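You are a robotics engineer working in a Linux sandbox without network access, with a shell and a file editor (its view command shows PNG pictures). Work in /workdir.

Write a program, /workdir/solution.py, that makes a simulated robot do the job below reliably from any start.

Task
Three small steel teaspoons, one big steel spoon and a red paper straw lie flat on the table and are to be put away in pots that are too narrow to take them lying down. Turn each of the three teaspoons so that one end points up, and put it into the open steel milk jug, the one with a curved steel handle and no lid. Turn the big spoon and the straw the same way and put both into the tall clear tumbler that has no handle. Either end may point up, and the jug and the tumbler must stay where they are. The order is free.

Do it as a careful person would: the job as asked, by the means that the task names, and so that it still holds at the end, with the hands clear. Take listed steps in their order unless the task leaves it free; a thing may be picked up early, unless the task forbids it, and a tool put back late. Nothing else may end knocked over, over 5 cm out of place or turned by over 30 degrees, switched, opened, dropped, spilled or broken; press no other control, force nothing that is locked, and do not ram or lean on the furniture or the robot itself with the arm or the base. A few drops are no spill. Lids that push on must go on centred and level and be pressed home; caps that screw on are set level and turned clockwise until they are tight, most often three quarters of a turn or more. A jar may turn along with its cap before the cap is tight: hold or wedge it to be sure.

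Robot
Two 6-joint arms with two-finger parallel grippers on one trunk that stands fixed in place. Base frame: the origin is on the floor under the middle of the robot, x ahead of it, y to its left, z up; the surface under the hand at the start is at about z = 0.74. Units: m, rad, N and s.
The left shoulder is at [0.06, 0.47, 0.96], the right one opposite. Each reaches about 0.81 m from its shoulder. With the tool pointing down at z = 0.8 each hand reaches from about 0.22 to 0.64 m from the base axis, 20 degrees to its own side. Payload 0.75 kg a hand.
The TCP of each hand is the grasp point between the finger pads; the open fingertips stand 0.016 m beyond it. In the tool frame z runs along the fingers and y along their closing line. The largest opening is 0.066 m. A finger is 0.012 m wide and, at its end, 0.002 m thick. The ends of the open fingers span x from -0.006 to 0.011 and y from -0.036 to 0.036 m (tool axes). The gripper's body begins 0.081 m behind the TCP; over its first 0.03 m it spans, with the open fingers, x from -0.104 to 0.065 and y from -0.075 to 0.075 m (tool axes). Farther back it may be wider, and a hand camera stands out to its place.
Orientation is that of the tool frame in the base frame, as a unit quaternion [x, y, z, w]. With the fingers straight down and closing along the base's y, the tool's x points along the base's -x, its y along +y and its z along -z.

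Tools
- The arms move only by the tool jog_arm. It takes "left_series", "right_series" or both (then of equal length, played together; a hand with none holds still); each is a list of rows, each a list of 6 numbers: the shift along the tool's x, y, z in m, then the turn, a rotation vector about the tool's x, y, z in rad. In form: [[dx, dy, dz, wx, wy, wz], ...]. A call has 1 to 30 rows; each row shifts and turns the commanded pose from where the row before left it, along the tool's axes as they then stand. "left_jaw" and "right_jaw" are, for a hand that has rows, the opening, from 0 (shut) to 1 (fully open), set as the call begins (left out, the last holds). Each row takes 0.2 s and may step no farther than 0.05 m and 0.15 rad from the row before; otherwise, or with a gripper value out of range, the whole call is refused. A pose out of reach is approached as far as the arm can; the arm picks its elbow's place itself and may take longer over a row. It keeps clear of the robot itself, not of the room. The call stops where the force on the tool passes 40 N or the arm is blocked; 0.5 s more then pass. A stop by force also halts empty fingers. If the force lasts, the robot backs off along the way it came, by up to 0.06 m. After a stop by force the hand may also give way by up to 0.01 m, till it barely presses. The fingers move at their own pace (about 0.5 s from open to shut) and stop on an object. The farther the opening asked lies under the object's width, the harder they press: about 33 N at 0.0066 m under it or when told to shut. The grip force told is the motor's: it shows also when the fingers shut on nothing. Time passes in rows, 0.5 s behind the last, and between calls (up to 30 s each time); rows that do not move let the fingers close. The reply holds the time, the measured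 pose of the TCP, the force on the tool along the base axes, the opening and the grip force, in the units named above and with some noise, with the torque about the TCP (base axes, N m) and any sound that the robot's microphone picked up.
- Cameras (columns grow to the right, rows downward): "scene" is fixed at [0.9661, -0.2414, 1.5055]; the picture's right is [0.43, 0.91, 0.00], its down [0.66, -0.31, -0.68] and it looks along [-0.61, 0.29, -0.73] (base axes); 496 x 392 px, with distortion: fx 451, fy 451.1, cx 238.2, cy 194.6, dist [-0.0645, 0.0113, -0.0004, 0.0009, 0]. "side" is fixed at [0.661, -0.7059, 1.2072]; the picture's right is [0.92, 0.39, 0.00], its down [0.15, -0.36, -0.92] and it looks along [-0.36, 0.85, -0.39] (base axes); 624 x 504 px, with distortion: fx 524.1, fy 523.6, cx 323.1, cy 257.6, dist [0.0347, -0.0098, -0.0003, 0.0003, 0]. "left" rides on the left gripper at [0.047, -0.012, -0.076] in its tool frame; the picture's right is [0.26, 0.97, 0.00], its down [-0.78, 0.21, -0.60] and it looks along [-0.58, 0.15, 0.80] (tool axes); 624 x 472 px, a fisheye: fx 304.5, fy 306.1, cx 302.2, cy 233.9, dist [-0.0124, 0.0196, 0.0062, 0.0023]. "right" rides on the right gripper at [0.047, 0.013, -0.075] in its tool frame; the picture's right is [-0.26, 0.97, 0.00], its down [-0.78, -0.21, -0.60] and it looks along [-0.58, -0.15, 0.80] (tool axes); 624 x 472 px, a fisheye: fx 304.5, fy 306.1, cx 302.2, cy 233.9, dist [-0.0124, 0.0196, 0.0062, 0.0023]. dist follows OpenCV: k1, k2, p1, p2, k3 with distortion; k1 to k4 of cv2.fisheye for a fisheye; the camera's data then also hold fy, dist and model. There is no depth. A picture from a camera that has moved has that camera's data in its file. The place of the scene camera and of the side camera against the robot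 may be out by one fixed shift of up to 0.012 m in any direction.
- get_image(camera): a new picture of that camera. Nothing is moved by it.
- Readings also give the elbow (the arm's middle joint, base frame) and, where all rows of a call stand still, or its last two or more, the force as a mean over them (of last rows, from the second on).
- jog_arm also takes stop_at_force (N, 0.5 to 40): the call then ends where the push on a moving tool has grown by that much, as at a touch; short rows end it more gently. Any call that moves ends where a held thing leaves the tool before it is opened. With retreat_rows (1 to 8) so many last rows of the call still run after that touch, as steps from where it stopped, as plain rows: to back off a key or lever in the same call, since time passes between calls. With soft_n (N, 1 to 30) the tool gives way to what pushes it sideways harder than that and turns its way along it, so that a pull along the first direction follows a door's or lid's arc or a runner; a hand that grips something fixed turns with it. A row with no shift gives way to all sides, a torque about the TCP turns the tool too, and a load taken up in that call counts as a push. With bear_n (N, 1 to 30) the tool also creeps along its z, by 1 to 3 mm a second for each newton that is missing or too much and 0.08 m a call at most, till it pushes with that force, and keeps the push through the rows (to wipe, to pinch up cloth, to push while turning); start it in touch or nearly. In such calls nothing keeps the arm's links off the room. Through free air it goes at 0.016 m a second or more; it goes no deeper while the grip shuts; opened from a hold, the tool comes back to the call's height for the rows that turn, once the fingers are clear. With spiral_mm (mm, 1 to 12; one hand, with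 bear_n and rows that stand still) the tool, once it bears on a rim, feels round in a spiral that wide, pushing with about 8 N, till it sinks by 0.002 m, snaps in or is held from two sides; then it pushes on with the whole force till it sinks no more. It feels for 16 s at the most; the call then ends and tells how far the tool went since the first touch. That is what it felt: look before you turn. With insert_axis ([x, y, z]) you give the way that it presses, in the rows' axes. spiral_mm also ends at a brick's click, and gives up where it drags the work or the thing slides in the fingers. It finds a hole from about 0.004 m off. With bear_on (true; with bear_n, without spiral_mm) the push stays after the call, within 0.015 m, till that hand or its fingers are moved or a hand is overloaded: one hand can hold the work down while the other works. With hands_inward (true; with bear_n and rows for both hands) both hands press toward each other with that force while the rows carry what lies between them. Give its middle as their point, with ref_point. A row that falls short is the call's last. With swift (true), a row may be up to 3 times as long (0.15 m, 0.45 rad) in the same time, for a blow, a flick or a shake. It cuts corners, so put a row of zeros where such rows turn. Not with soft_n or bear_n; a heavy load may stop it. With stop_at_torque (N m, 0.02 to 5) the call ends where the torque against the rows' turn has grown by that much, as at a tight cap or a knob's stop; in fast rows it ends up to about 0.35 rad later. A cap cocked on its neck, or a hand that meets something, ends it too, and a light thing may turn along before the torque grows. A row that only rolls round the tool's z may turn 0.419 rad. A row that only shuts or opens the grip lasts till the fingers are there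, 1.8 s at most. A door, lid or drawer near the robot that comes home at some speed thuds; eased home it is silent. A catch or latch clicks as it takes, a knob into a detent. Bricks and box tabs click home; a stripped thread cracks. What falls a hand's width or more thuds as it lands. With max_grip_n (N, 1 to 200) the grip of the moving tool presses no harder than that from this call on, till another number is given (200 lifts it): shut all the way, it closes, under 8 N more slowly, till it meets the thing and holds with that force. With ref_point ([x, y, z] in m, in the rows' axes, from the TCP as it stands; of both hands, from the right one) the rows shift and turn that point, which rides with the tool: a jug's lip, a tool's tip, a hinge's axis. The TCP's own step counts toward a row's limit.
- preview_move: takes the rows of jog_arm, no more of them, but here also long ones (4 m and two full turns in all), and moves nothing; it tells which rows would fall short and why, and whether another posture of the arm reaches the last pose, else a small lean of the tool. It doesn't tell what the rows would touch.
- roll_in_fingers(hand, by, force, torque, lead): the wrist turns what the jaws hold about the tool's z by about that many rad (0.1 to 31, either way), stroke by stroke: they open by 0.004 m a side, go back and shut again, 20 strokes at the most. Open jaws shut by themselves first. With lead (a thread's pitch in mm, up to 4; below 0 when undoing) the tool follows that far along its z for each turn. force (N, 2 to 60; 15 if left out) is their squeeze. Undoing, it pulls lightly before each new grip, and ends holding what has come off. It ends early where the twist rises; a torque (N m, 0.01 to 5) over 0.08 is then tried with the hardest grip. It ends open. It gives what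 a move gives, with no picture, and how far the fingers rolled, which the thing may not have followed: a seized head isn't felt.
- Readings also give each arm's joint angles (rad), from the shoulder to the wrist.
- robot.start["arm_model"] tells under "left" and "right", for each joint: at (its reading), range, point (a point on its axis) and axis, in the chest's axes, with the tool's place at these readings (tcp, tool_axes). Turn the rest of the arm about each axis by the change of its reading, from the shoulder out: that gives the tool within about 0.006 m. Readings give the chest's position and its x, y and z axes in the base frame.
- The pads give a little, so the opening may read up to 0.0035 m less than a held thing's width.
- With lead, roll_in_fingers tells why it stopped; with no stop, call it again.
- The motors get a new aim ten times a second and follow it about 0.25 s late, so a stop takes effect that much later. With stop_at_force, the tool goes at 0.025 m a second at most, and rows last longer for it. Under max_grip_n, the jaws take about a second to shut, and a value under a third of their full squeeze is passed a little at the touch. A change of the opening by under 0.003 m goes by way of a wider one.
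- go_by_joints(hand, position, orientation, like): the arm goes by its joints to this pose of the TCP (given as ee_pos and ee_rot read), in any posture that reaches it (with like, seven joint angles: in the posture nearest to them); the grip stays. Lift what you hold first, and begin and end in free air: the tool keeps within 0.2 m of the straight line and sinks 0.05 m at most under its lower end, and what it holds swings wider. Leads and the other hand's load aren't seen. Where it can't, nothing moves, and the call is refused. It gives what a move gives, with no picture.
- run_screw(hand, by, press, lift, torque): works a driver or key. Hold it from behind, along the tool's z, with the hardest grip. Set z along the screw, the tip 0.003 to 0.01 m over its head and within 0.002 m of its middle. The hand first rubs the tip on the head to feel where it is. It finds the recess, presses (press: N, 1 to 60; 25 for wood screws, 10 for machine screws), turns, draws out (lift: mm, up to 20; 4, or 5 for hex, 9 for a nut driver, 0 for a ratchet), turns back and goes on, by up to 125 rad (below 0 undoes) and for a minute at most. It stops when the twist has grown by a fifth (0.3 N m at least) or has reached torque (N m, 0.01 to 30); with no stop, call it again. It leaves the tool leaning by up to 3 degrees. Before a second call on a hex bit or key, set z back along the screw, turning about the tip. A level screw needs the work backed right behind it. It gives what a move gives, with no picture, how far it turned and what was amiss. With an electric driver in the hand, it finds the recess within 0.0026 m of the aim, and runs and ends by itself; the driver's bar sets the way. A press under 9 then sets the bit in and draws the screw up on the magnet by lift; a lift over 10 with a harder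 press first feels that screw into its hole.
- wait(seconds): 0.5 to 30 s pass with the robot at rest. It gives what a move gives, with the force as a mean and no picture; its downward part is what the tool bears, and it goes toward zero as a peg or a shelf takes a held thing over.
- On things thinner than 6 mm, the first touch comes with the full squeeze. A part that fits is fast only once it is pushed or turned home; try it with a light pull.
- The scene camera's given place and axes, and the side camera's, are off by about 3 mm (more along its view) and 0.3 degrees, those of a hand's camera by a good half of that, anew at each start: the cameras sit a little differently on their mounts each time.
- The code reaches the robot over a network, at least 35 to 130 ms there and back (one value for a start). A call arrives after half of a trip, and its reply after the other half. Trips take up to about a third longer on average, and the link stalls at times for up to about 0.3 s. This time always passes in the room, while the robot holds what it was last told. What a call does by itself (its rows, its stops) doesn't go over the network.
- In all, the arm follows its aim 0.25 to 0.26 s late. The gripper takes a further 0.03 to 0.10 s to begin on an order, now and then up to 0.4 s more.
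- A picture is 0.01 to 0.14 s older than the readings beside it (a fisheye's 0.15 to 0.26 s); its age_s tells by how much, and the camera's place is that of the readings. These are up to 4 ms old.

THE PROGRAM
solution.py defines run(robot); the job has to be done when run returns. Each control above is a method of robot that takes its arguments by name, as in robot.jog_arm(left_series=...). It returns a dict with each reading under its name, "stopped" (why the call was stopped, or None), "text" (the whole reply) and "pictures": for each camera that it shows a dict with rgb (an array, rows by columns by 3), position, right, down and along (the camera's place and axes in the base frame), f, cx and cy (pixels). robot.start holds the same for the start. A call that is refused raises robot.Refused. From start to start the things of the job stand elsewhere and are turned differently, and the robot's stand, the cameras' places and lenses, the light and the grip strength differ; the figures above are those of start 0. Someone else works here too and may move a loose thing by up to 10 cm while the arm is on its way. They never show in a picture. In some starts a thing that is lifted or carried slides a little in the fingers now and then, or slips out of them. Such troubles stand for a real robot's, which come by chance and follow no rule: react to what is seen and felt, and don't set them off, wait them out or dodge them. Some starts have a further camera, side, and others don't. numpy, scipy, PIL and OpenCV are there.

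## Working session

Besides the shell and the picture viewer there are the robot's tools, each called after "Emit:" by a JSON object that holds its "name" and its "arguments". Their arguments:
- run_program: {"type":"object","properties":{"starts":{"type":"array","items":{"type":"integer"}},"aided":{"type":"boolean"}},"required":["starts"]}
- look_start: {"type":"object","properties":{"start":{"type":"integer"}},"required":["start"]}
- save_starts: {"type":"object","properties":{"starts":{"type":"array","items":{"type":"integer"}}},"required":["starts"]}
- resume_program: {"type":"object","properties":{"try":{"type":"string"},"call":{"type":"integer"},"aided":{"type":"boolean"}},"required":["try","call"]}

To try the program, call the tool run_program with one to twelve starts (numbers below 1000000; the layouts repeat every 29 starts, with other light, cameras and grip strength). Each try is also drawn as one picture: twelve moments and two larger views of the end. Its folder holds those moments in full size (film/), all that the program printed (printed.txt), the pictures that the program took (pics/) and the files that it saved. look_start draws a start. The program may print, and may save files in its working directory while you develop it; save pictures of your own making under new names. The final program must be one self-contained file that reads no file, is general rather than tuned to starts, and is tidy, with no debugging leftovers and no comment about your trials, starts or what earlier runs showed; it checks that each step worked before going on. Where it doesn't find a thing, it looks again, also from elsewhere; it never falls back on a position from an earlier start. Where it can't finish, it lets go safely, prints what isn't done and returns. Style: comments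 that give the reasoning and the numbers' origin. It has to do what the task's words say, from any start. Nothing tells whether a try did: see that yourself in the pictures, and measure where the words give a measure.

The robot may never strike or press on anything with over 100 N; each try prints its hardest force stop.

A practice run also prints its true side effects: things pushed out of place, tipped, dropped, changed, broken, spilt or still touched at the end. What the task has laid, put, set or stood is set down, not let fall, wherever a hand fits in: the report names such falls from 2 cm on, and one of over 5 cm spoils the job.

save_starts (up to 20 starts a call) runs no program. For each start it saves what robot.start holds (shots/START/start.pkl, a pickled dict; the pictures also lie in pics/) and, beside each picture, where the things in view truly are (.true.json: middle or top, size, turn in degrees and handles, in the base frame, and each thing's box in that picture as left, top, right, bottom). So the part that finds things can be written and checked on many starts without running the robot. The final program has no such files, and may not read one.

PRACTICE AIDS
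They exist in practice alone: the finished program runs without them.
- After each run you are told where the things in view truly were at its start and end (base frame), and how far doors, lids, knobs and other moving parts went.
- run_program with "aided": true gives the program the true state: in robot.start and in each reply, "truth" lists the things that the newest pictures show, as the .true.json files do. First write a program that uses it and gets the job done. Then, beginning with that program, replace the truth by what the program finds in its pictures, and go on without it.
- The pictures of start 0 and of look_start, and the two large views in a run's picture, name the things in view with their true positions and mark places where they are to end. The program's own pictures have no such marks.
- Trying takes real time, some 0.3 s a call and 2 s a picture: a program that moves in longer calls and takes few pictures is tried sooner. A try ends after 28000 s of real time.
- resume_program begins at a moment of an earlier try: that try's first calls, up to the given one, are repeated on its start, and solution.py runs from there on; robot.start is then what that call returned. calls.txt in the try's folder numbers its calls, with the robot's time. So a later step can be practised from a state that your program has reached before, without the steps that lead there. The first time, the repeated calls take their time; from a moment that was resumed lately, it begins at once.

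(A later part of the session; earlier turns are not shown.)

Emit:
{"name": "run_program", "arguments": {"starts": [116,135,106,113,114,98,121,105,125,96], "aided": true}}

```text
start 116: the program ran to its end; ended at 662 s after 336 calls; force stops 0; side effects: none; picture: runs/014_start116/film.png
truly, at the start (base frame, m): teaspoon middle [0.381, -0.025, 0.747], turned -176.0 degrees; steel milk jug middle [0.605, 0.108, 0.796], turned 116.0 degrees; teaspoon middle [0.377, 0.102, 0.747], turned 24.0 degrees; teaspoon middle [0.412, 0.302, 0.747], turned 61.0 degrees; dessert spoon middle [0.34, -0.096, 0.749], turned 176.0 degrees; tall tumbler middle [0.628, -0.042, 0.798], turned 97.0 degrees; paper straw middle [0.496, -0.194, 0.743], turned 15.0 degrees; frother switch middle [0.525, -0.36, 0.769], slid to 0.0 (shut 0.0, open 0.008); battery milk frother middle [0.525, -0.349, 0.753], turned -90.0 degrees
truly, at the end (base frame, m): teaspoon middle [0.622, 0.08, 0.81], turned 131.0 degrees; steel milk jug middle [0.606, 0.108, 0.796], turned 116.0 degrees; teaspoon middle [0.623, 0.074, 0.811], turned 115.0 degrees; teaspoon middle [0.621, 0.087, 0.809], turned 132.0 degrees; dessert spoon middle [0.649, -0.042, 0.832], turned -166.0 degrees; tall tumbler middle [0.628, -0.042, 0.798], turned 97.0 degrees; paper straw middle [0.649, -0.029, 0.838], turned -176.0 degrees; frother switch middle [0.525, -0.36, 0.769], slid to 0.0 (shut 0.0, open 0.008); battery milk frother middle [0.525, -0.349, 0.753], turned -90.0 degrees; frother whisk middle [0.525, -0.48, 0.753], turned to -0.0 degrees (shut 0.0, open 360.0)
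truly, parts that move: frother switch slides from 0 (shut) to 8 (open) mm: 0 at the start, 0 to 0 on the way, 0 at the end; frother whisk turns from 0 (shut) to 360 (open) degrees: -0 at the start, -0 to -0 on the way, -0 at the end; moka pot lid turns from 0 (shut) to 112 (open) degrees: -0 at the start, -0 to -0 on the way, -0 at the end; hot plate dial turns from -170 (shut) to 0 (open) degrees: -170 at the start, -170 to -170 on the way, -170 at the end
the left arm stopped: stopped in row 9 (left hand): the held thing left the tool; the commanded pose is now the measured one
All five things are put away.

start 135: the program ran to its end; ended at 524 s after 280 calls; force stops 0; side effects: none; picture: runs/014_start135/film.png
truly, at the start (base frame, m): teaspoon middle [0.461, -0.119, 0.747], turned -9.0 degrees; steel milk jug middle [0.578, -0.02, 0.795], turned 0.0 degrees; teaspoon middle [0.439, -0.003, 0.747], turned 123.0 degrees; teaspoon middle [0.421, 0.227, 0.747], turned 90.0 degrees; dessert spoon middle [0.453, -0.199, 0.749], turned -12.0 degrees; tall tumbler middle [0.63, -0.132, 0.798], turned 177.0 degrees; paper straw middle [0.315, -0.315, 0.743], turned 99.0 degrees; frother switch middle [0.575, -0.46, 0.769], slid to 0.0 (shut 0.0, open 0.008); battery milk frother middle [0.575, -0.449, 0.753], turned -90.0 degrees
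truly, at the end (base frame, m): teaspoon middle [0.571, -0.008, 0.811], turned -131.0 degrees; steel milk jug middle [0.578, -0.02, 0.795], turned 0.0 degrees; teaspoon middle [0.566, -0.016, 0.807], turned -100.0 degrees; teaspoon middle [0.562, -0.025, 0.807], turned 163.0 degrees; dessert spoon middle [0.637, -0.113, 0.832], turned -117.0 degrees; tall tumbler middle [0.63, -0.132, 0.798], turned 177.0 degrees; paper straw middle [0.648, -0.114, 0.839], turned 81.0 degrees; frother switch middle [0.575, -0.46, 0.769], slid to 0.0 (shut 0.0, open 0.008); battery milk frother middle [0.575, -0.449, 0.753], turned -90.0 degrees
truly, parts that move: frother switch slides from 0 (shut) to 8 (open) mm: 0 at the start, 0 to 0 on the way, 0 at the end; frother whisk turns from 0 (shut) to 360 (open) degrees: -0 at the start, -0 to -0 on the way, -0 at the end; moka pot lid turns from 0 (shut) to 112 (open) degrees: -0 at the start, -0 to -0 on the way, -0 at the end
All five things are put away.

start 106: the program ran to its end; ended at 643 s after 337 calls; force stops 0; side effects: none; picture: runs/014_start106/film.png
truly, at the start (base frame, m): teaspoon middle [0.461, -0.119, 0.747], turned -9.0 degrees; steel milk jug middle [0.578, -0.02, 0.795], turned 0.0 degrees; teaspoon middle [0.439, -0.003, 0.747], turned 123.0 degrees; teaspoon middle [0.421, 0.227, 0.747], turned 90.0 degrees; dessert spoon middle [0.453, -0.199, 0.749], turned -12.0 degrees; tall tumbler middle [0.63, -0.132, 0.798], turned 177.0 degrees; paper straw middle [0.315, -0.315, 0.743], turned 99.0 degrees
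truly, at the end (base frame, m): teaspoon middle [0.573, -0.008, 0.812], turned -122.0 degrees; steel milk jug middle [0.578, -0.02, 0.795], turned 0.0 degrees; teaspoon middle [0.573, -0.031, 0.811], turned -144.0 degrees; teaspoon middle [0.568, -0.018, 0.808], turned -179.0 degrees; dessert spoon middle [0.649, -0.123, 0.831], turned -149.0 degrees; tall tumbler middle [0.63, -0.132, 0.798], turned 177.0 degrees; paper straw middle [0.64, -0.111, 0.838], turned 90.0 degrees; frother switch middle [0.575, -0.46, 0.769], slid to 0.0 (shut 0.0, open 0.008); battery milk frother middle [0.575, -0.449, 0.753], turned -90.0 degrees
truly, parts that move: frother switch slides from 0 (shut) to 8 (open) mm: 0 at the start, 0 to 0 on the way, 0 at the end; frother whisk turns from 0 (shut) to 360 (open) degrees: -0 at the start, -0 to -0 on the way, -0 at the end; moka pot lid turns from 0 (shut) to 112 (open) degrees: -0 at the start, -0 to -0 on the way, -0 at the end
the right arm stopped: stopped in row 8 (right hand): the held thing left the tool; the commanded pose is now the measured one
All five things are put away.

start 113: the program ran to its end; ended at 587 s after 297 calls; force stops 0; side effects: none; picture: runs/014_start113/film.png
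truly, at the start (base frame, m): teaspoon middle [0.343, 0.033, 0.747], turned -12.0 degrees; steel milk jug middle [0.503, 0.112, 0.795], turned 145.0 degrees; teaspoon middle [0.303, 0.169, 0.747], turned -175.0 degrees; teaspoon middle [0.277, 0.243, 0.747], turned 24.0 degrees; dessert spoon middle [0.205, 0.025, 0.749], turned -94.0 degrees; tall tumbler middle [0.558, -0.041, 0.798], turned -36.0 degrees; paper straw middle [0.423, -0.2, 0.743], turned 175.0 degrees; frother switch middle [0.475, -0.31, 0.769], slid to 0.0 (shut 0.0, open 0.008); battery milk frother middle [0.475, -0.299, 0.753], turned -90.0 degrees; coffee funnel basket middle [0.692, 0.354, 0.8], turned -33.0 degrees; jar lid middle [0.681, 0.458, 0.863], turned 8.0 degrees
truly, at the end (base frame, m): teaspoon middle [0.521, 0.092, 0.81], turned 108.0 degrees; steel milk jug middle [0.503, 0.112, 0.795], turned 145.0 degrees; teaspoon middle [0.525, 0.088, 0.81], turned 117.0 degrees; teaspoon middle [0.532, 0.087, 0.811], turned 138.0 degrees; dessert spoon middle [0.568, -0.022, 0.832], turned -111.0 degrees; tall tumbler middle [0.558, -0.041, 0.798], turned -36.0 degrees; paper straw middle [0.536, -0.026, 0.841], turned 110.0 degrees; frother switch middle [0.475, -0.31, 0.769], slid to 0.0 (shut 0.0, open 0.008); frother whisk middle [0.475, -0.43, 0.753], turned to -0.0 degrees (shut 0.0, open 360.0); battery milk frother middle [0.475, -0.299, 0.753], turned -90.0 degrees; jar lid middle [0.681, 0.458, 0.863], turned 8.0 degrees
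truly, parts that move: frother switch slides from 0 (shut) to 8 (open) mm: 0 at the start, 0 to 0 on the way, 0 at the end; frother whisk turns from 0 (shut) to 360 (open) degrees: -0 at the start, -0 to -0 on the way, -0 at the end; moka pot lid turns from 0 (shut) to 112 (open) degrees: -0 at the start, -0 to -0 on the way, -0 at the end; hot plate dial turns from -170 (shut) to 0 (open) degrees: -170 at the start, -170 to -170 on the way, -170 at the end
the fingers missed the big spoon
All five things are put away.

start 114: the program ran to its end; ended at 678 s after 339 calls; force stops 0; side effects: none; picture: runs/014_start114/film.png
truly, at the start (base frame, m): teaspoon middle [0.347, 0.019, 0.747], turned 148.0 degrees; steel milk jug middle [0.514, 0.054, 0.795], turned 27.0 degrees; teaspoon middle [0.31, 0.1, 0.747], turned 0.0 degrees; teaspoon middle [0.335, 0.24, 0.747], turned -78.0 degrees; dessert spoon middle [0.214, -0.115, 0.749], turned 73.0 degrees; tall tumbler middle [0.472, -0.103, 0.798], turned -118.0 degrees; paper straw middle [0.348, -0.289, 0.743], turned 101.0 degrees; frother switch middle [0.475, -0.36, 0.769], slid to 0.0 (shut 0.0, open 0.008); battery milk frother middle [0.475, -0.349, 0.753], turned -90.0 degrees; espresso cup middle [0.63, -0.22, 0.768], turned -120.0 degrees
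truly, at the end (base frame, m): teaspoon middle [0.501, 0.031, 0.812], turned 104.0 degrees; steel milk jug middle [0.514, 0.054, 0.795], turned 27.0 degrees; teaspoon middle [0.497, 0.044, 0.809], turned 105.0 degrees; teaspoon middle [0.504, 0.028, 0.812], turned 102.0 degrees; dessert spoon middle [0.492, -0.11, 0.832], turned 163.0 degrees; tall tumbler middle [0.472, -0.103, 0.798], turned -118.0 degrees; paper straw middle [0.499, -0.102, 0.84], turned 44.0 degrees; frother switch middle [0.475, -0.36, 0.769], slid to 0.0 (shut 0.0, open 0.008); battery milk frother middle [0.475, -0.349, 0.753], turned -90.0 degrees; frother whisk middle [0.475, -0.48, 0.753], turned to -0.0 degrees (shut 0.0, open 360.0); jar lid middle [0.681, 0.408, 0.863], turned 8.0 degrees
truly, parts that move: frother switch slides from 0 (shut) to 8 (open) mm: 0 at the start, 0 to 0 on the way, 0 at the end; frother whisk turns from 0 (shut) to 360 (open) degrees: -0 at the start, -0 to -0 on the way, -0 at the end; moka pot lid turns from 0 (shut) to 112 (open) degrees: -0 at the start, -0 to -0 on the way, -0 at the end; hot plate dial turns from -170 (shut) to 0 (open) degrees: -170 at the start, -170 to -170 on the way, -170 at the end
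the teaspoon can't be stood in the jug from this grip
All five things are put away.

start 98: the program ran to its end; ended at 551 s after 295 calls; force stops 0; side effects: none; picture: runs/014_start98/film.png
truly, at the start (base frame, m): teaspoon middle [0.329, 0.012, 0.747], turned -2.0 degrees; steel milk jug middle [0.478, 0.08, 0.795], turned 0.0 degrees; teaspoon middle [0.301, 0.08, 0.747], turned 13.0 degrees; teaspoon middle [0.339, 0.213, 0.747], turned -44.0 degrees; dessert spoon middle [0.242, -0.101, 0.749], turned 14.0 degrees; tall tumbler middle [0.488, -0.054, 0.798], turned -156.0 degrees; paper straw middle [0.334, -0.272, 0.743], turned -29.0 degrees; frother switch middle [0.475, -0.36, 0.769], slid to 0.0 (shut 0.0, open 0.008); battery milk frother middle [0.475, -0.349, 0.753], turned -90.0 degrees
truly, at the end (base frame, m): teaspoon middle [0.462, 0.074, 0.808], turned 179.0 degrees; steel milk jug middle [0.478, 0.08, 0.795], turned 0.0 degrees; teaspoon middle [0.472, 0.079, 0.81], turned -174.0 degrees; teaspoon middle [0.475, 0.074, 0.811], turned 174.0 degrees; dessert spoon middle [0.506, -0.045, 0.832], turned -153.0 degrees; tall tumbler middle [0.488, -0.054, 0.798], turned -156.0 degrees; paper straw middle [0.51, -0.062, 0.837], turned -42.0 degrees; frother switch middle [0.475, -0.36, 0.769], slid to 0.0 (shut 0.0, open 0.008); battery milk frother middle [0.475, -0.349, 0.753], turned -90.0 degrees; frother whisk middle [0.475, -0.48, 0.753], turned to -0.0 degrees (shut 0.0, open 360.0); jar lid middle [0.681, 0.408, 0.863], turned 8.0 degrees
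truly, parts that move: frother switch slides from 0 (shut) to 8 (open) mm: 0 at the start, 0 to 0 on the way, 0 at the end; frother whisk turns from 0 (shut) to 360 (open) degrees: -0 at the start, -0 to -0 on the way, -0 at the end; moka pot lid turns from 0 (shut) to 112 (open) degrees: -0 at the start, -0 to -0 on the way, -0 at the end; hot plate dial turns from -170 (shut) to 0 (open) degrees: -170 at the start, -170 to -170 on the way, -170 at the end
All five things are put away.

start 121: the program ran to its end; ended at 626 s after 315 calls; force stops 0; side effects: none; picture: runs/014_start121/film.png
truly, at the start (base frame, m): teaspoon middle [0.299, 0.014, 0.747], turned 168.0 degrees; steel milk jug middle [0.558, 0.036, 0.796], turned 0.0 degrees; teaspoon middle [0.259, 0.098, 0.747], turned 0.0 degrees; teaspoon middle [0.237, 0.192, 0.747], turned -39.0 degrees; dessert spoon middle [0.274, -0.089, 0.749], turned -154.0 degrees; tall tumbler middle [0.503, -0.07, 0.798], turned 162.0 degrees; paper straw middle [0.29, -0.232, 0.743], turned 24.0 degrees; frother switch middle [0.475, -0.36, 0.769], slid to 0.0 (shut 0.0, open 0.008); battery milk frother middle [0.475, -0.349, 0.753], turned -90.0 degrees; espresso cup middle [0.63, -0.22, 0.768], turned -120.0 degrees
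truly, at the end (base frame, m): teaspoon middle [0.551, 0.039, 0.807], turned 99.0 degrees; steel milk jug middle [0.558, 0.036, 0.796], turned 0.0 degrees; teaspoon middle [0.54, 0.022, 0.811], turned 99.0 degrees; teaspoon middle [0.545, 0.02, 0.812], turned 115.0 degrees; dessert spoon middle [0.506, -0.05, 0.831], turned -100.0 degrees; tall tumbler middle [0.503, -0.07, 0.798], turned 162.0 degrees; paper straw middle [0.524, -0.062, 0.837], turned 0.0 degrees; frother switch middle [0.475, -0.36, 0.769], slid to 0.0 (shut 0.0, open 0.008); battery milk frother middle [0.475, -0.349, 0.753], turned -90.0 degrees; frother whisk middle [0.475, -0.48, 0.753], turned to -0.0 degrees (shut 0.0, open 360.0); jar lid middle [0.681, 0.408, 0.863], turned 8.0 degrees
truly, parts that move: frother switch slides from 0 (shut) to 8 (open) mm: 0 at the start, 0 to 0 on the way, 0 at the end; frother whisk turns from 0 (shut) to 360 (open) degrees: -0 at the start, -0 to -0 on the way, -0 at the end; moka pot lid turns from 0 (shut) to 112 (open) degrees: -0 at the start, -0 to -0 on the way, -0 at the end; hot plate dial turns from -170 (shut) to 0 (open) degrees: -170 at the start, -170 to -170 on the way, -170 at the end
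All five things are put away.

start 105: the program ran to its end; ended at 694 s after 349 calls; force stops 0; side effects: none; picture: runs/014_start105/film.png
truly, at the start (base frame, m): teaspoon middle [0.387, -0.077, 0.747], turned -154.0 degrees; steel milk jug middle [0.517, 0.074, 0.795], turned 68.0 degrees; teaspoon middle [0.324, 0.053, 0.747], turned 141.0 degrees; teaspoon middle [0.285, 0.166, 0.747], turned -4.0 degrees; dessert spoon middle [0.37, -0.219, 0.749], turned -133.0 degrees; tall tumbler middle [0.601, -0.123, 0.798], turned 81.0 degrees; paper straw middle [0.266, -0.287, 0.743], turned 94.0 degrees
truly, at the end (base frame, m): teaspoon middle [0.518, 0.071, 0.811], turned -93.0 degrees; steel milk jug middle [0.517, 0.074, 0.795], turned 68.0 degrees; teaspoon middle [0.515, 0.059, 0.807], turned -162.0 degrees; teaspoon middle [0.509, 0.053, 0.805], turned -170.0 degrees; dessert spoon middle [0.617, -0.111, 0.832], turned -139.0 degrees; tall tumbler middle [0.601, -0.123, 0.798], turned 81.0 degrees; paper straw middle [0.609, -0.101, 0.838], turned -84.0 degrees; frother switch middle [0.525, -0.41, 0.769], slid to 0.0 (shut 0.0, open 0.008); battery milk frother middle [0.525, -0.399, 0.753], turned -90.0 degrees; frother whisk middle [0.525, -0.53, 0.753], turned to -0.0 degrees (shut 0.0, open 360.0)
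truly, parts that move: frother whisk turns from 0 (shut) to 360 (open) degrees: -0 at the start, -0 to -0 on the way, -0 at the end; frother switch slides from 0 (shut) to 8 (open) mm: 0 at the start, 0 to 0 on the way, 0 at the end; moka pot lid turns from 0 (shut) to 112 (open) degrees: -0 at the start, -0 to -0 on the way, -0 at the end
the fingers missed the teaspoon
the right arm stopped: stopped in row 9 (right hand): the held thing left the tool; the commanded pose is now the measured one
All five things are put away.

start 125: the program ran to its end; ended at 490 s after 262 calls; force stops 0; side effects: none; picture: runs/014_start125/film.png
truly, at the start (base frame, m): teaspoon middle [0.32, -0.04, 0.747], turned 0.0 degrees; steel milk jug middle [0.478, 0.03, 0.795], turned 0.0 degrees; teaspoon middle [0.329, 0.038, 0.747], turned -28.0 degrees; teaspoon middle [0.406, 0.212, 0.747], turned 107.0 degrees; dessert spoon middle [0.278, -0.134, 0.749], turned 0.0 degrees; tall tumbler middle [0.556, -0.127, 0.798], turned 7.0 degrees; paper straw middle [0.357, -0.242, 0.743], turned -14.0 degrees; frother switch middle [0.475, -0.41, 0.769], slid to 0.0 (shut 0.0, open 0.008); battery milk frother middle [0.475, -0.399, 0.753], turned -90.0 degrees
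truly, at the end (base frame, m): teaspoon middle [0.459, 0.023, 0.81], turned 100.0 degrees; steel milk jug middle [0.478, 0.03, 0.795], turned 0.0 degrees; teaspoon middle [0.461, 0.015, 0.812], turned 101.0 degrees; teaspoon middle [0.461, 0.011, 0.812], turned 98.0 degrees; dessert spoon middle [0.564, -0.107, 0.832], turned -124.0 degrees; tall tumbler middle [0.556, -0.127, 0.798], turned 7.0 degrees; paper straw middle [0.584, -0.128, 0.842], turned 36.0 degrees; frother switch middle [0.475, -0.41, 0.769], slid to 0.0 (shut 0.0, open 0.008); battery milk frother middle [0.475, -0.399, 0.753], turned -90.0 degrees; frother whisk middle [0.475, -0.53, 0.753], turned to -0.0 degrees (shut 0.0, open 360.0); jar lid middle [0.681, 0.358, 0.863], turned 8.0 degrees
truly, parts that move: frother switch slides from 0 (shut) to 8 (open) mm: 0 at the start, 0 to 0 on the way, 0 at the end; frother whisk turns from 0 (shut) to 360 (open) degrees: -0 at the start, -0 to -0 on the way, -0 at the end; moka pot lid turns from 0 (shut) to 112 (open) degrees: -0 at the start, -0 to -0 on the way, -0 at the end; hot plate dial turns from -170 (shut) to 0 (open) degrees: -170 at the start, -170 to -170 on the way, -170 at the end
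All five things are put away.

start 96: the program ran to its end; ended at 504 s after 264 calls; force stops 0; side effects: none; picture: runs/014_start96/film.png
truly, at the start (base frame, m): teaspoon middle [0.32, -0.04, 0.747], turned 0.0 degrees; steel milk jug middle [0.478, 0.03, 0.795], turned 0.0 degrees; teaspoon middle [0.329, 0.038, 0.747], turned -28.0 degrees; teaspoon middle [0.406, 0.212, 0.747], turned 107.0 degrees; dessert spoon middle [0.278, -0.134, 0.749], turned 0.0 degrees; tall tumbler middle [0.556, -0.127, 0.798], turned 7.0 degrees; paper straw middle [0.357, -0.242, 0.743], turned -14.0 degrees; frother switch middle [0.475, -0.41, 0.769], slid to 0.0 (shut 0.0, open 0.008); battery milk frother middle [0.475, -0.399, 0.753], turned -90.0 degrees; espresso cup middle [0.63, -0.27, 0.768], turned -120.0 degrees; coffee funnel basket middle [0.692, 0.254, 0.8], turned -33.0 degrees
truly, at the end (base frame, m): teaspoon middle [0.472, 0.031, 0.81], turned -180.0 degrees; steel milk jug middle [0.478, 0.03, 0.795], turned 0.0 degrees; teaspoon middle [0.464, 0.028, 0.808], turned -179.0 degrees; teaspoon middle [0.475, 0.024, 0.811], turned 162.0 degrees; dessert spoon middle [0.566, -0.109, 0.832], turned -112.0 degrees; tall tumbler middle [0.556, -0.127, 0.798], turned 7.0 degrees; paper straw middle [0.555, -0.101, 0.839], turned 57.0 degrees; frother switch middle [0.475, -0.41, 0.769], slid to 0.0 (shut 0.0, open 0.008); battery milk frother middle [0.475, -0.399, 0.753], turned -90.0 degrees; frother whisk middle [0.475, -0.53, 0.753], turned to -0.0 degrees (shut 0.0, open 360.0); jar lid middle [0.681, 0.358, 0.863], turned 8.0 degrees
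truly, parts that move: frother switch slides from 0 (shut) to 8 (open) mm: 0 at the start, 0 to 0 on the way, 0 at the end; frother whisk turns from 0 (shut) to 360 (open) degrees: -0 at the start, -0 to -0 on the way, -0 at the end; moka pot lid turns from 0 (shut) to 112 (open) degrees: -0 at the start, -0 to -0 on the way, -0 at the end; hot plate dial turns from -170 (shut) to 0 (open) degrees: -170 at the start, -170 to -170 on the way, -170 at the end
All five things are put away.
```

```bash
cd /workdir && cat dev/build.sh && ls src dev && dev/build.sh final && wc -l solution.py && grep -n -i -E "pickle|open\(|rec\b|truth|aided|start [0-9]|trial|earlier run" solution.py | head -20; awk 'length>115' solution.py | wc -l
```

```text
#!/bin/bash
cd /workdir
if [ "$1" = final ]; then cat src/*.py > solution.py; else cat src/*.py dev/rec.py > solution.py; fi
python3 -c "import ast;ast.parse(open('solution.py').read())"; wc -l solution.py
dev:
arm0.py
arm1.py
ba.py
build.sh
calls.py
common.py
desc.py
e1.py
e2.py
e3.py
e4.py
ed.py
endtruth.py
fit.py
kin.py
mk_cache.py
mk_cal.py
mk_sets.py
mock.py
mont.py
o.sh
off.py
rec.py
run_views.py
summ.py
t_cal.py
t_dry.py
t_edge.py
t_find.py
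t_find2.py
t_hold.py
t_hold2.py
t_kin.py
t_lag.py
t_lag2.py
t_odd.py
t_plan.py
t_pot.py
t_pot2.py
t_pot3.py
t_prof.py
t_res.py
t_ring.py
t_sag.py
t_sag2.py
t_sets.py
t_stand.py
v1.py
v2.py
vp.py

src:
10_base.py
20_arm.py
30_view.py
40_calibrate.py
50_find.py
60_plan.py
70_job.py
1627 solution.py
1627 solution.py
0
```

```bash
cd /workdir && sed -n 1,420p solution.py
```

```text
"""Stand three teaspoons in the milk jug, and the big spoon and the straw in the tumbler.

1. Survey: both hands and the fixed cameras look over the table. Making their pictures agree on
   the wood's grain calibrates the arms, whose readings are some degrees off. The pots are then
   found by their rims, the things by their outlines, and all else is mapped as clutter.
2. Take: a hand looks again from close by and grips the thing near one end, so that it sticks out
   sideways. What lies too awkwardly for that is first laid down in a better place.
3. Put away: the hand swings up till the thing hangs over its pot. The other hand looks at how it
   really hangs and at the rim; then it is lowered, let go, and the outcome is looked at.
4. After any setback the hands are emptied and cleared, and the work goes on from a new look.
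   It ends with a survey that shows nothing left on the table.
"""

from dataclasses import dataclass, field, replace
from itertools import combinations, islice, product

import cv2
import numpy as np
from scipy.spatial.transform import Rotation

UP = np.array([0.0, 0.0, 1.0])
TABLE = 0.74                  # height of the table top, from the robot's description
FULL_GAP = 0.066              # largest opening of the fingers
FINGERTIP = 0.016             # the fingertips stand this far beyond the TCP
JOINTS = [0, 1, 3, 4, 5, 6]   # of the seven readings, the third is a dummy


class Setback(Exception):
    """A step didn't work out; the caller makes the hands safe and looks again."""


# ---------------------------------------------------------------- geometry

def rot(vector):
    return Rotation.from_rotvec(vector).as_matrix()


def rotvec(matrix):
    return Rotation.from_matrix(matrix).as_rotvec()


def norm(v):
    return np.linalg.norm(v, axis=-1)


def unit(v):
    v = np.asarray(v, float)
    return v / norm(v)[..., None]


def level(heading):
    """The level unit vector(s) of that heading."""
    heading = np.asarray(heading, float)
    return np.stack([np.cos(heading), np.sin(heading), 0 * heading], -1)


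def heading_of(v):
    return np.arctan2(v[..., 1], v[..., 0])


def wrapped(angle, period=2 * np.pi):
    return (angle + period / 2) % period - period / 2


def all_of(*choices):
    """Every combination of the choices, as one flat array for each."""
    return [grid.ravel() for grid in np.meshgrid(*choices, indexing="ij")]


def at_height(xy, z):
    xy = np.asarray(xy, float)[..., :2]
    return np.concatenate([xy, np.zeros_like(xy[..., :1]) + z], -1)


def tool_frame(heading, pitch, roll=0.0):
    """The tool's axes with its -x side toward `heading`, and its fingers swung by `pitch`
    from straight down toward that side; `roll` then leans it about the heading."""
    heading, pitch, roll = np.broadcast_arrays(heading, pitch, roll)
    ahead = level(heading)
    up = np.cos(roll)[..., None] * UP + np.sin(roll)[..., None] * np.cross(ahead, UP)
    cos, sin = np.cos(pitch)[..., None], np.sin(pitch)[..., None]
    x, z = -cos * ahead - sin * up, sin * ahead - cos * up
    return np.stack([x, np.cross(z, x), z], -1)


def hanging_frame(heading, dip):
    """The tool's axes with its -x side down and its fingers pointing toward `heading`,
    `dip` below the level. A thing that sticks out on the -x side then hangs down."""
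    return tool_frame(np.asarray(heading) + np.pi, np.asarray(dip) - np.pi / 2)


# ---------------------------------------------------------------- the arms

class Kinematics:
    """Forward and inverse kinematics of one arm, for arrays of postures or poses."""

    def __init__(self, model, chest):
        self.at = np.array(model["at"])[JOINTS]
        self.limits = np.array(model["range"])[JOINTS]
        self.axes = unit(np.array(model["axis"])[JOINTS])
        self.points = np.array(model["point"])[JOINTS] + chest
        self.tcp = np.array(model["tcp"]) + chest
        self.tool = Rotation.from_matrix(np.array(model["tool_axes"]).T).as_matrix()
        self.shoulder, elbow, wrist = self.points[[1, 2, 4]]
        self.lengths = norm(elbow - self.shoulder), norm(wrist - elbow)
        self.wrist_in_tool = self.tool.T @ (wrist - self.tcp)
        self.azimuth = heading_of(wrist - self.shoulder)
        out = level(self.azimuth)
        self.slopes = [np.arctan2(v[2], v @ out) for v in (elbow - self.shoulder, wrist - elbow)]
        forearm = self.forearm_axes(self.azimuth, self.slopes[1])
        self.signs = np.sign([self.axes[0, 2], self.axes[3] @ forearm[0],
                              self.axes[5] @ self.tool[:, 2]])
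        self.straight = forearm @ self.forward(np.r_[self.at[:3], 0, 0, 0])[1]

    @staticmethod
    def forearm_axes(azimuth, slope):
        along = level(azimuth) * np.cos(slope)[..., None] + UP * np.sin(slope)[..., None]
        across = level(azimuth + np.pi / 2)
        return np.stack([along, across, np.cross(along, across)], -2)

    def forward(self, q):
        """The TCP, the tool's axes, and a point and the direction of each joint's axis."""
        turn, shift, points, axes = np.eye(3), np.zeros(q.shape[:-1] + (3,)), [], []
        for k, (axis, point) in enumerate(zip(self.axes, self.points)):
            points.append(turn @ point + shift)
            angle = (q[..., k] - self.at[k])[..., None, None]
            cross = np.cross(np.eye(3), axis)
            turn = turn @ (np.eye(3) + np.sin(angle) * cross + (1 - np.cos(angle)) * cross @ cross)
            shift = points[-1] - turn @ point
            axes.append(turn @ axis)
        return turn @ self.tcp + shift, turn @ self.tool, np.stack(points, -2), np.stack(axes, -2)

    def inverse(self, tcp, tool):
        """The elbow-up posture with a positive wrist bend, or NaN where there is none.

        Keeping to one branch, 10 degrees clear of the straight wrist, means that no path between
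        two postures crosses the singularity, where the arm would pick its own way. The last
        7 mm of reach and 4 degrees of each range are left for commanding ahead of sag and friction."""
        upper, lower = self.lengths
        reach = tcp + tool @ self.wrist_in_tool - self.shoulder
        span = np.clip(norm(reach), 0.05, upper + lower - 1e-6)
        azimuth, rise = heading_of(reach), np.arcsin(reach[..., 2] / norm(reach))
        first = rise + np.arccos((upper ** 2 + span ** 2 - lower ** 2) / (2 * upper * span))
        second = rise - np.arccos((lower ** 2 + span ** 2 - upper ** 2) / (2 * lower * span))
        m = self.forearm_axes(azimuth, second) @ tool @ self.straight.T
        q = np.stack([self.at[0] + self.signs[0] * (azimuth - self.azimuth),
                      self.at[1] + self.slopes[0] - first,
                      self.at[2] + self.slopes[1] - self.slopes[0] - second + first,
                      self.signs[1] * np.arctan2(m[..., 1, 0], -m[..., 2, 0]),
                      np.arccos(np.clip(m[..., 0, 0], -1, 1)),
                      self.signs[2] * np.arctan2(m[..., 0, 1], m[..., 0, 2])], -1)
        spare = np.minimum(q - self.limits[:, 0], self.limits[:, 1] - q).min(-1)
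        good = (span < upper + lower - 0.007) & (spare > np.radians(4)) & (q[..., 4] > np.radians(10))
        return np.where(good[..., None], q, np.nan)


class Arm:
    """One arm, commanded in true joint angles: the readings plus calibrated offsets."""

    # Friction holds a soft joint this far short of its command, whichever way it last turned.
    # Like the sag below, it is the measured gap between commands and readings.
    FRICTION = np.radians([0.18, 0.95, 0.48, 0.3, 0.3, 0.33])

    def __init__(self, robot, name):
        self.robot, self.name = robot, name
        self.side = 1 if name == "left" else -1
        self.kin = Kinematics(robot.start["arm_model"][name], np.array(robot.start["chest position"]))
        # Calibration: joint offsets, a shift of the whole arm, and the camera's turn and shift
        # on its mount.
        self.errors = np.zeros(15)
        self.held = None
        self.note(robot.start)
        self.rebase()

    def note(self, reply):
        self.reply = reply
        self.reading = np.array(reply[self.name + "_joint angles"])[JOINTS]
        self.gap = reply[self.name + "_finger_gap"]
        self.gripping = self.gap < RELEASE_GAP - 0.002 or reply[self.name + "_grip_force"] > 5

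    def rebase(self):
        """Take the measured pose for the commanded one, which it roughly is after a stop."""
        self.aim, self.drag, self.trim = self.reading.copy(), np.zeros(6), np.zeros(6)
        self.command = self.kin.forward(self.reading)[:2]
        self.in_step = False

    def take_over(self):
        """Rows add to the commanded pose, which is never told; so command a known one."""
        self.rebase()
        self.in_step = True
        tcp, tool = self.command_for(self.aim)
        self.note(self.robot.go_by_joints(hand=self.name, position=tcp.tolist(),
                                          orientation=Rotation.from_matrix(tool).as_quat().tolist(),
                                          like=list(self.reply[self.name + "_joint angles"])))
        self.command = tcp, tool

    @property
    def q(self):
        return self.reading + self.errors[:6]

    @property
    def goal(self):
        return self.aim + self.errors[:6]

    def pose(self, q=None):
        tcp, tool = self.kin.forward(self.q if q is None else q)[:2]
        return tcp + self.errors[6:9], tool

    def balls(self):
        """Balls, in tool axes, that cover the hand and what it holds."""
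        return np.vstack([hand_balls(self.gap)] + ([self.held.balls()] if self.held else []))

    def posture(self, tcp, tool):
        return self.kin.inverse(tcp - self.errors[6:9], tool)

    def line(self, start, tcp, tool, step):
        """Postures along the straight way from the posture `start` to a pose."""
        tcp0, tool0 = self.pose(start)
        turn = rotvec(tool @ tool0.T)
        count = int(max(norm(tcp - tcp0) / step, norm(turn) / 0.08)) + 1
        share = np.arange(1, count + 1)[:, None] / count
        return self.posture(tcp0 + share * (tcp - tcp0), rot(share * turn) @ tool0)

    def sweep(self, start, end):
        """Postures from one to another with all joints in step, one row's worth apart."""
        fine = start + np.linspace(0, 1, 21)[:, None] * (end - start)
        tcp, tool = self.pose(fine)
        turns = norm(rotvec(tool[1:] @ tool[:-1].transpose(0, 2, 1)))
        count = int(20 * max(norm(np.diff(tcp, axis=0)).max() / 0.035, turns.max() / 0.13,
                             np.abs(end - start).max() / 20 / 0.15)) + 1
        return start + np.arange(1, count + 1)[:, None] / count * (end - start)

    def rows_to(self, command):
        """Rows that take the commanded pose to `command`, within the limits of a row."""
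        (tcp0, tool0), (tcp, tool) = self.command, command
        turn = rotvec(tool0.T @ tool)
        count = int(max(norm(tcp - tcp0) / 0.048, norm(turn) / 0.145)) + 1
        self.command = command
        return [[*((tool0 @ rot(turn * k / count)).T @ (tcp - tcp0) / count), *(turn / count)]
                for k in range(count)]

    def send(self, rows, gap=None):
        for first in range(0, len(rows), 30):
            order = {self.name + "_series": [[float(v) for v in row] for row in rows[first:first + 30]]}
            if gap is not None:
                order[self.name + "_jaw"] = min(1.0, gap / FULL_GAP)
            self.note(self.robot.jog_arm(**order))
            if self.reply["stopped"] or "as far as the arm can" in self.reply["text"]:
                self.rebase()
                if "left the tool" in (self.reply["stopped"] or ""):
                    self.held = None
                raise Setback(f"the {self.name} arm stopped: {self.reply['stopped'] or 'out of reach'}")

    def command_for(self, aim):
        """The pose to command for the joints to come to rest at the readings `aim`."""
        # Gravity bends the elbow by 0.4 degrees, the shoulder by 4 for each metre of lever.
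        tcp, _, points, _ = self.kin.forward(aim)
        lever = norm(((tcp + points[4]) / 2 - points[1])[:2])
        sag = np.radians([0, 4 * lever - 0.4, 0.4, 0, 0, 0])
        return self.kin.forward(aim - sag + self.drag + self.trim)[:2]

    def follow(self, postures, gap=None):
        """Go through the postures, commanding each joint ahead by its sag and friction."""
        if np.isnan(postures).any():
            raise Setback(f"the {self.name} arm can't reach that far")
        rows = []
        for aim in postures - self.errors[:6]:
            # Friction swings over to its other side within the first half degree of a reversal.
            self.drag = np.clip(self.drag + 4 * (aim - self.aim), -self.FRICTION, self.FRICTION)
            self.aim = aim
            rows += self.rows_to(self.command_for(aim))
        self.send(rows, gap)

    def move(self, tcp, tool, step=0.015, gap=None):
        self.follow(self.line(self.goal, tcp, tool, step), gap)

    def make_up(self):
        """Let a move that goes on the same way make up for what the joints are short of their aim."""
        self.trim = np.clip(self.trim + self.aim - self.reading, -0.025, 0.025)
        self.aim = self.reading.copy()

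    def ease(self):
        """Stop pressing and stay: the force reading is then free of friction, and far from a stop."""
        self.aim, self.drag, self.trim = self.reading.copy(), np.zeros(6), np.zeros(6)
        self.send(self.rows_to(self.command_for(self.aim)))

    def rise(self, height):
        """Straight up from wherever the hand is."""
        tcp, tool = self.command
        self.send([row for share in np.linspace(0, 1, int(height / 0.015) + 2)[1:]
                   for row in self.rows_to((tcp + share * height * UP, tool))])

    def set_gap(self, gap):
        self.send([[0.0] * 6] * 2, gap)


# ---------------------------------------------------------------- the robot's shape

# The plate that the arms stand on, as the cameras show it: front, underside, top, half width.
PLATE_FRONT, PLATE_UNDER, PLATE_TOP, PLATE_HALF = 0.174, 0.771, 0.834, 0.58
CAMERA_IN_TOOL = np.array([0.047, 0.0, -0.076])
# Balls (x, y, z, radius; tool axes) that cover the gripper's body: the large housing on its -x
# side, the rail, the motor and wrist, and the small camera on the +x side.
HOUSING_BALLS = np.array([(-0.093, y, -0.114, 0.025) for y in (-0.008, 0.008)] + [(-0.06, 0.0, -0.122, 0.02)])
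BODY_BALLS = np.array(
    [(x, y, -0.092, 0.017) for x in (-0.02, 0.02) for y in (-0.06, -0.03, 0.0, 0.03, 0.06)]
    + [(0.0, y, -0.072, 0.012) for y in (-0.066, 0.066)]
    + [(-0.005, 0.0, z, 0.04) for z in (-0.125, -0.16, -0.2)]
    + [(0.054, y, -0.084, 0.013) for y in (-0.01, 0.01)])
# Cross-sections of a finger from its tip back: z, least and greatest x, thickness.
FINGER_SECTIONS = np.array([(0.016, -0.005, 0.008, 0.002), (-0.012, -0.017, 0.019, 0.014),
                            (-0.044, -0.03, 0.031, 0.024), (-0.07, -0.022, 0.022, 0.027)])


def finger_balls(gap):
    """Balls along both edges of both fingers, at this opening."""
    z = np.array([0.013, 0.004, -0.008, -0.024, -0.044, -0.062])
    low, high, thick = (np.interp(-z, -FINGER_SECTIONS[:, 0], FINGER_SECTIONS[:, k]) for k in (1, 2, 3))
    radius = np.maximum(thick / 2, 0.003)
    return np.concatenate([np.column_stack([x, side * (gap + thick) / 2, z, radius])
                           for side in (1, -1) for x in (low + radius, high - radius)])


def arm_balls(arm, q, in_tool):
    """Centres and radii of the balls `in_tool`, and of the forearm and upper arm, at postures q."""
    tcp, tool, points, _ = arm.kin.forward(q)
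    shoulder, elbow, wrist = (points[..., k:k + 1, :] for k in (1, 2, 4))
    share = np.linspace(0.15, 1, 6)[:, None]
    centres = np.concatenate([tcp[..., None, :] + in_tool[:, :3] @ np.swapaxes(tool, -1, -2),
                              wrist + share * (elbow - wrist), elbow + share * (shoulder - elbow)], -2)
    return centres + arm.errors[6:9], np.r_[in_tool[:, 3], [0.04] * 12]


def hand_balls(gap):
    return np.vstack([finger_balls(gap), BODY_BALLS, HOUSING_BALLS])


# ---------------------------------------------------------------- pictures

class View:
    """A picture, its lens, and the best known pose of its camera."""

    def __init__(self, picture, arms, carrier, error):
        self.rgb = np.asarray(picture["rgb"], np.float32)
        self.focal = np.array([picture["f"], picture.get("fy", picture["f"])])
        self.centre = np.array([picture["cx"], picture["cy"]])
        self.dist = np.array(picture.get("dist", np.zeros(5)), float)
        self.fisheye = picture.get("model") == "fisheye"
        axes = np.column_stack([picture["right"], picture["down"], picture["along"]])
        self.told = np.array(picture["position"], float), Rotation.from_matrix(axes).as_matrix()
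        self.carrier, self.error = carrier, error
        self.states = [(arm, arm.reading.copy(), arm.gap) for arm in arms]
        if carrier:
            self.reading, self.gap = carrier.reading.copy(), carrier.gap
            tcp, tool = carrier.kin.forward(self.reading)[:2]
            self.mount = tool.T @ (self.told[0] - tcp), tool.T @ self.told[1]
        self.correct()

    def correct(self):
        """Set the pose from the arm's calibration and the view's own error (a turn and a shift)."""
        place, axes = self.told
        if self.carrier:
            errors = self.carrier.errors
            tcp, tool = self.carrier.pose(self.reading + errors[:6])
            place, axes = tcp + tool @ (self.mount[0] + errors[12:]), tool @ rot(errors[9:12]) @ self.mount[1]
        self.place, self.axes = place + self.error[3:], rot(self.error[:3]) @ axes
        self.clear = None

    def lens(self, ray):
        """Pixels of directions given in the camera's axes; far outside for those out of view."""
        d = self.dist
        off_axis = np.hypot(ray[..., 0], ray[..., 1]) + 1e-12
        angle = np.arctan2(off_axis, ray[..., 2])
        if self.fisheye:
            a = np.minimum(angle, 1.6)
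            bent = a * (1 + a ** 2 * (d[0] + a ** 2 * (d[1] + a ** 2 * (d[2] + a ** 2 * d[3]))))
            flat = ray[..., :2] * (bent / off_axis)[..., None]
        else:
            # Beyond 1 rad, far outside the picture, the distortion polynomial would fold back.
            r = np.tan(np.minimum(angle, 1.0))
            x, y = ray[..., 0] * r / off_axis, ray[..., 1] * r / off_axis
            gain = 1 + r ** 2 * (d[0] + r ** 2 * (d[1] + r ** 2 * d[4]))
            flat = np.stack([x * gain + 2 * d[2] * x * y + d[3] * (r ** 2 + 2 * x * x),
                             y * gain + 2 * d[3] * x * y + d[2] * (r ** 2 + 2 * y * y)], -1)
        return flat * self.focal + self.centre

    def project(self, points):
        return self.lens((points - self.place) @ self.axes)

    def sample(self, image, points):
        """The values of an image of this view at 3D points (an array of rows of points)."""
        pixels = self.project(points).astype(np.float32)
        return cv2.remap(image, pixels[..., 0], pixels[..., 1], cv2.INTER_LINEAR)

    def unhidden(self):
        """1 where the picture shows the room, 0 where it shows the robot or the lens's dark rim."""
        if self.clear is not None:
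            return self.clear
        mask = np.ones(self.rgb.shape[:2], np.uint8)
        if self.fisheye:
            rows, columns = np.indices(mask.shape)
            mask[np.hypot(columns - self.centre[0], rows - self.centre[1]) > 1.1 * self.focal[0]] = 0
        for arm, reading, gap in self.states:
            if arm is self.carrier:
                continue
            centres, radii = arm_balls(arm, reading + arm.errors[:6], hand_balls(gap))
            sizes = 1.1 * self.focal[0] * (radii + 0.004) / norm(centres - self.place)
            for pixel, size in zip(self.project(centres), sizes):
                cv2.circle(mask, (int(pixel[0]), int(pixel[1])), int(size) + 1, 0, -1)
        if self.carrier:
            self.hide_own_fingers(mask)
        mask[:2] = mask[-2:] = mask[:, :2] = mask[:, -2:] = 0
        self.clear = mask.astype(np.float32)
        return self.clear

    def hide_own_fingers(self, mask):
        """Blank the fingers slice by slice (the fisheye bends their edges), and the rail."""
        def blank(points):
            pixels = self.lens((points - self.mount[0]) @ self.mount[1])
            cv2.fillConvexPoly(mask, cv2.convexHull(pixels.reshape(-1, 2).astype(np.int32)), 0)
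```

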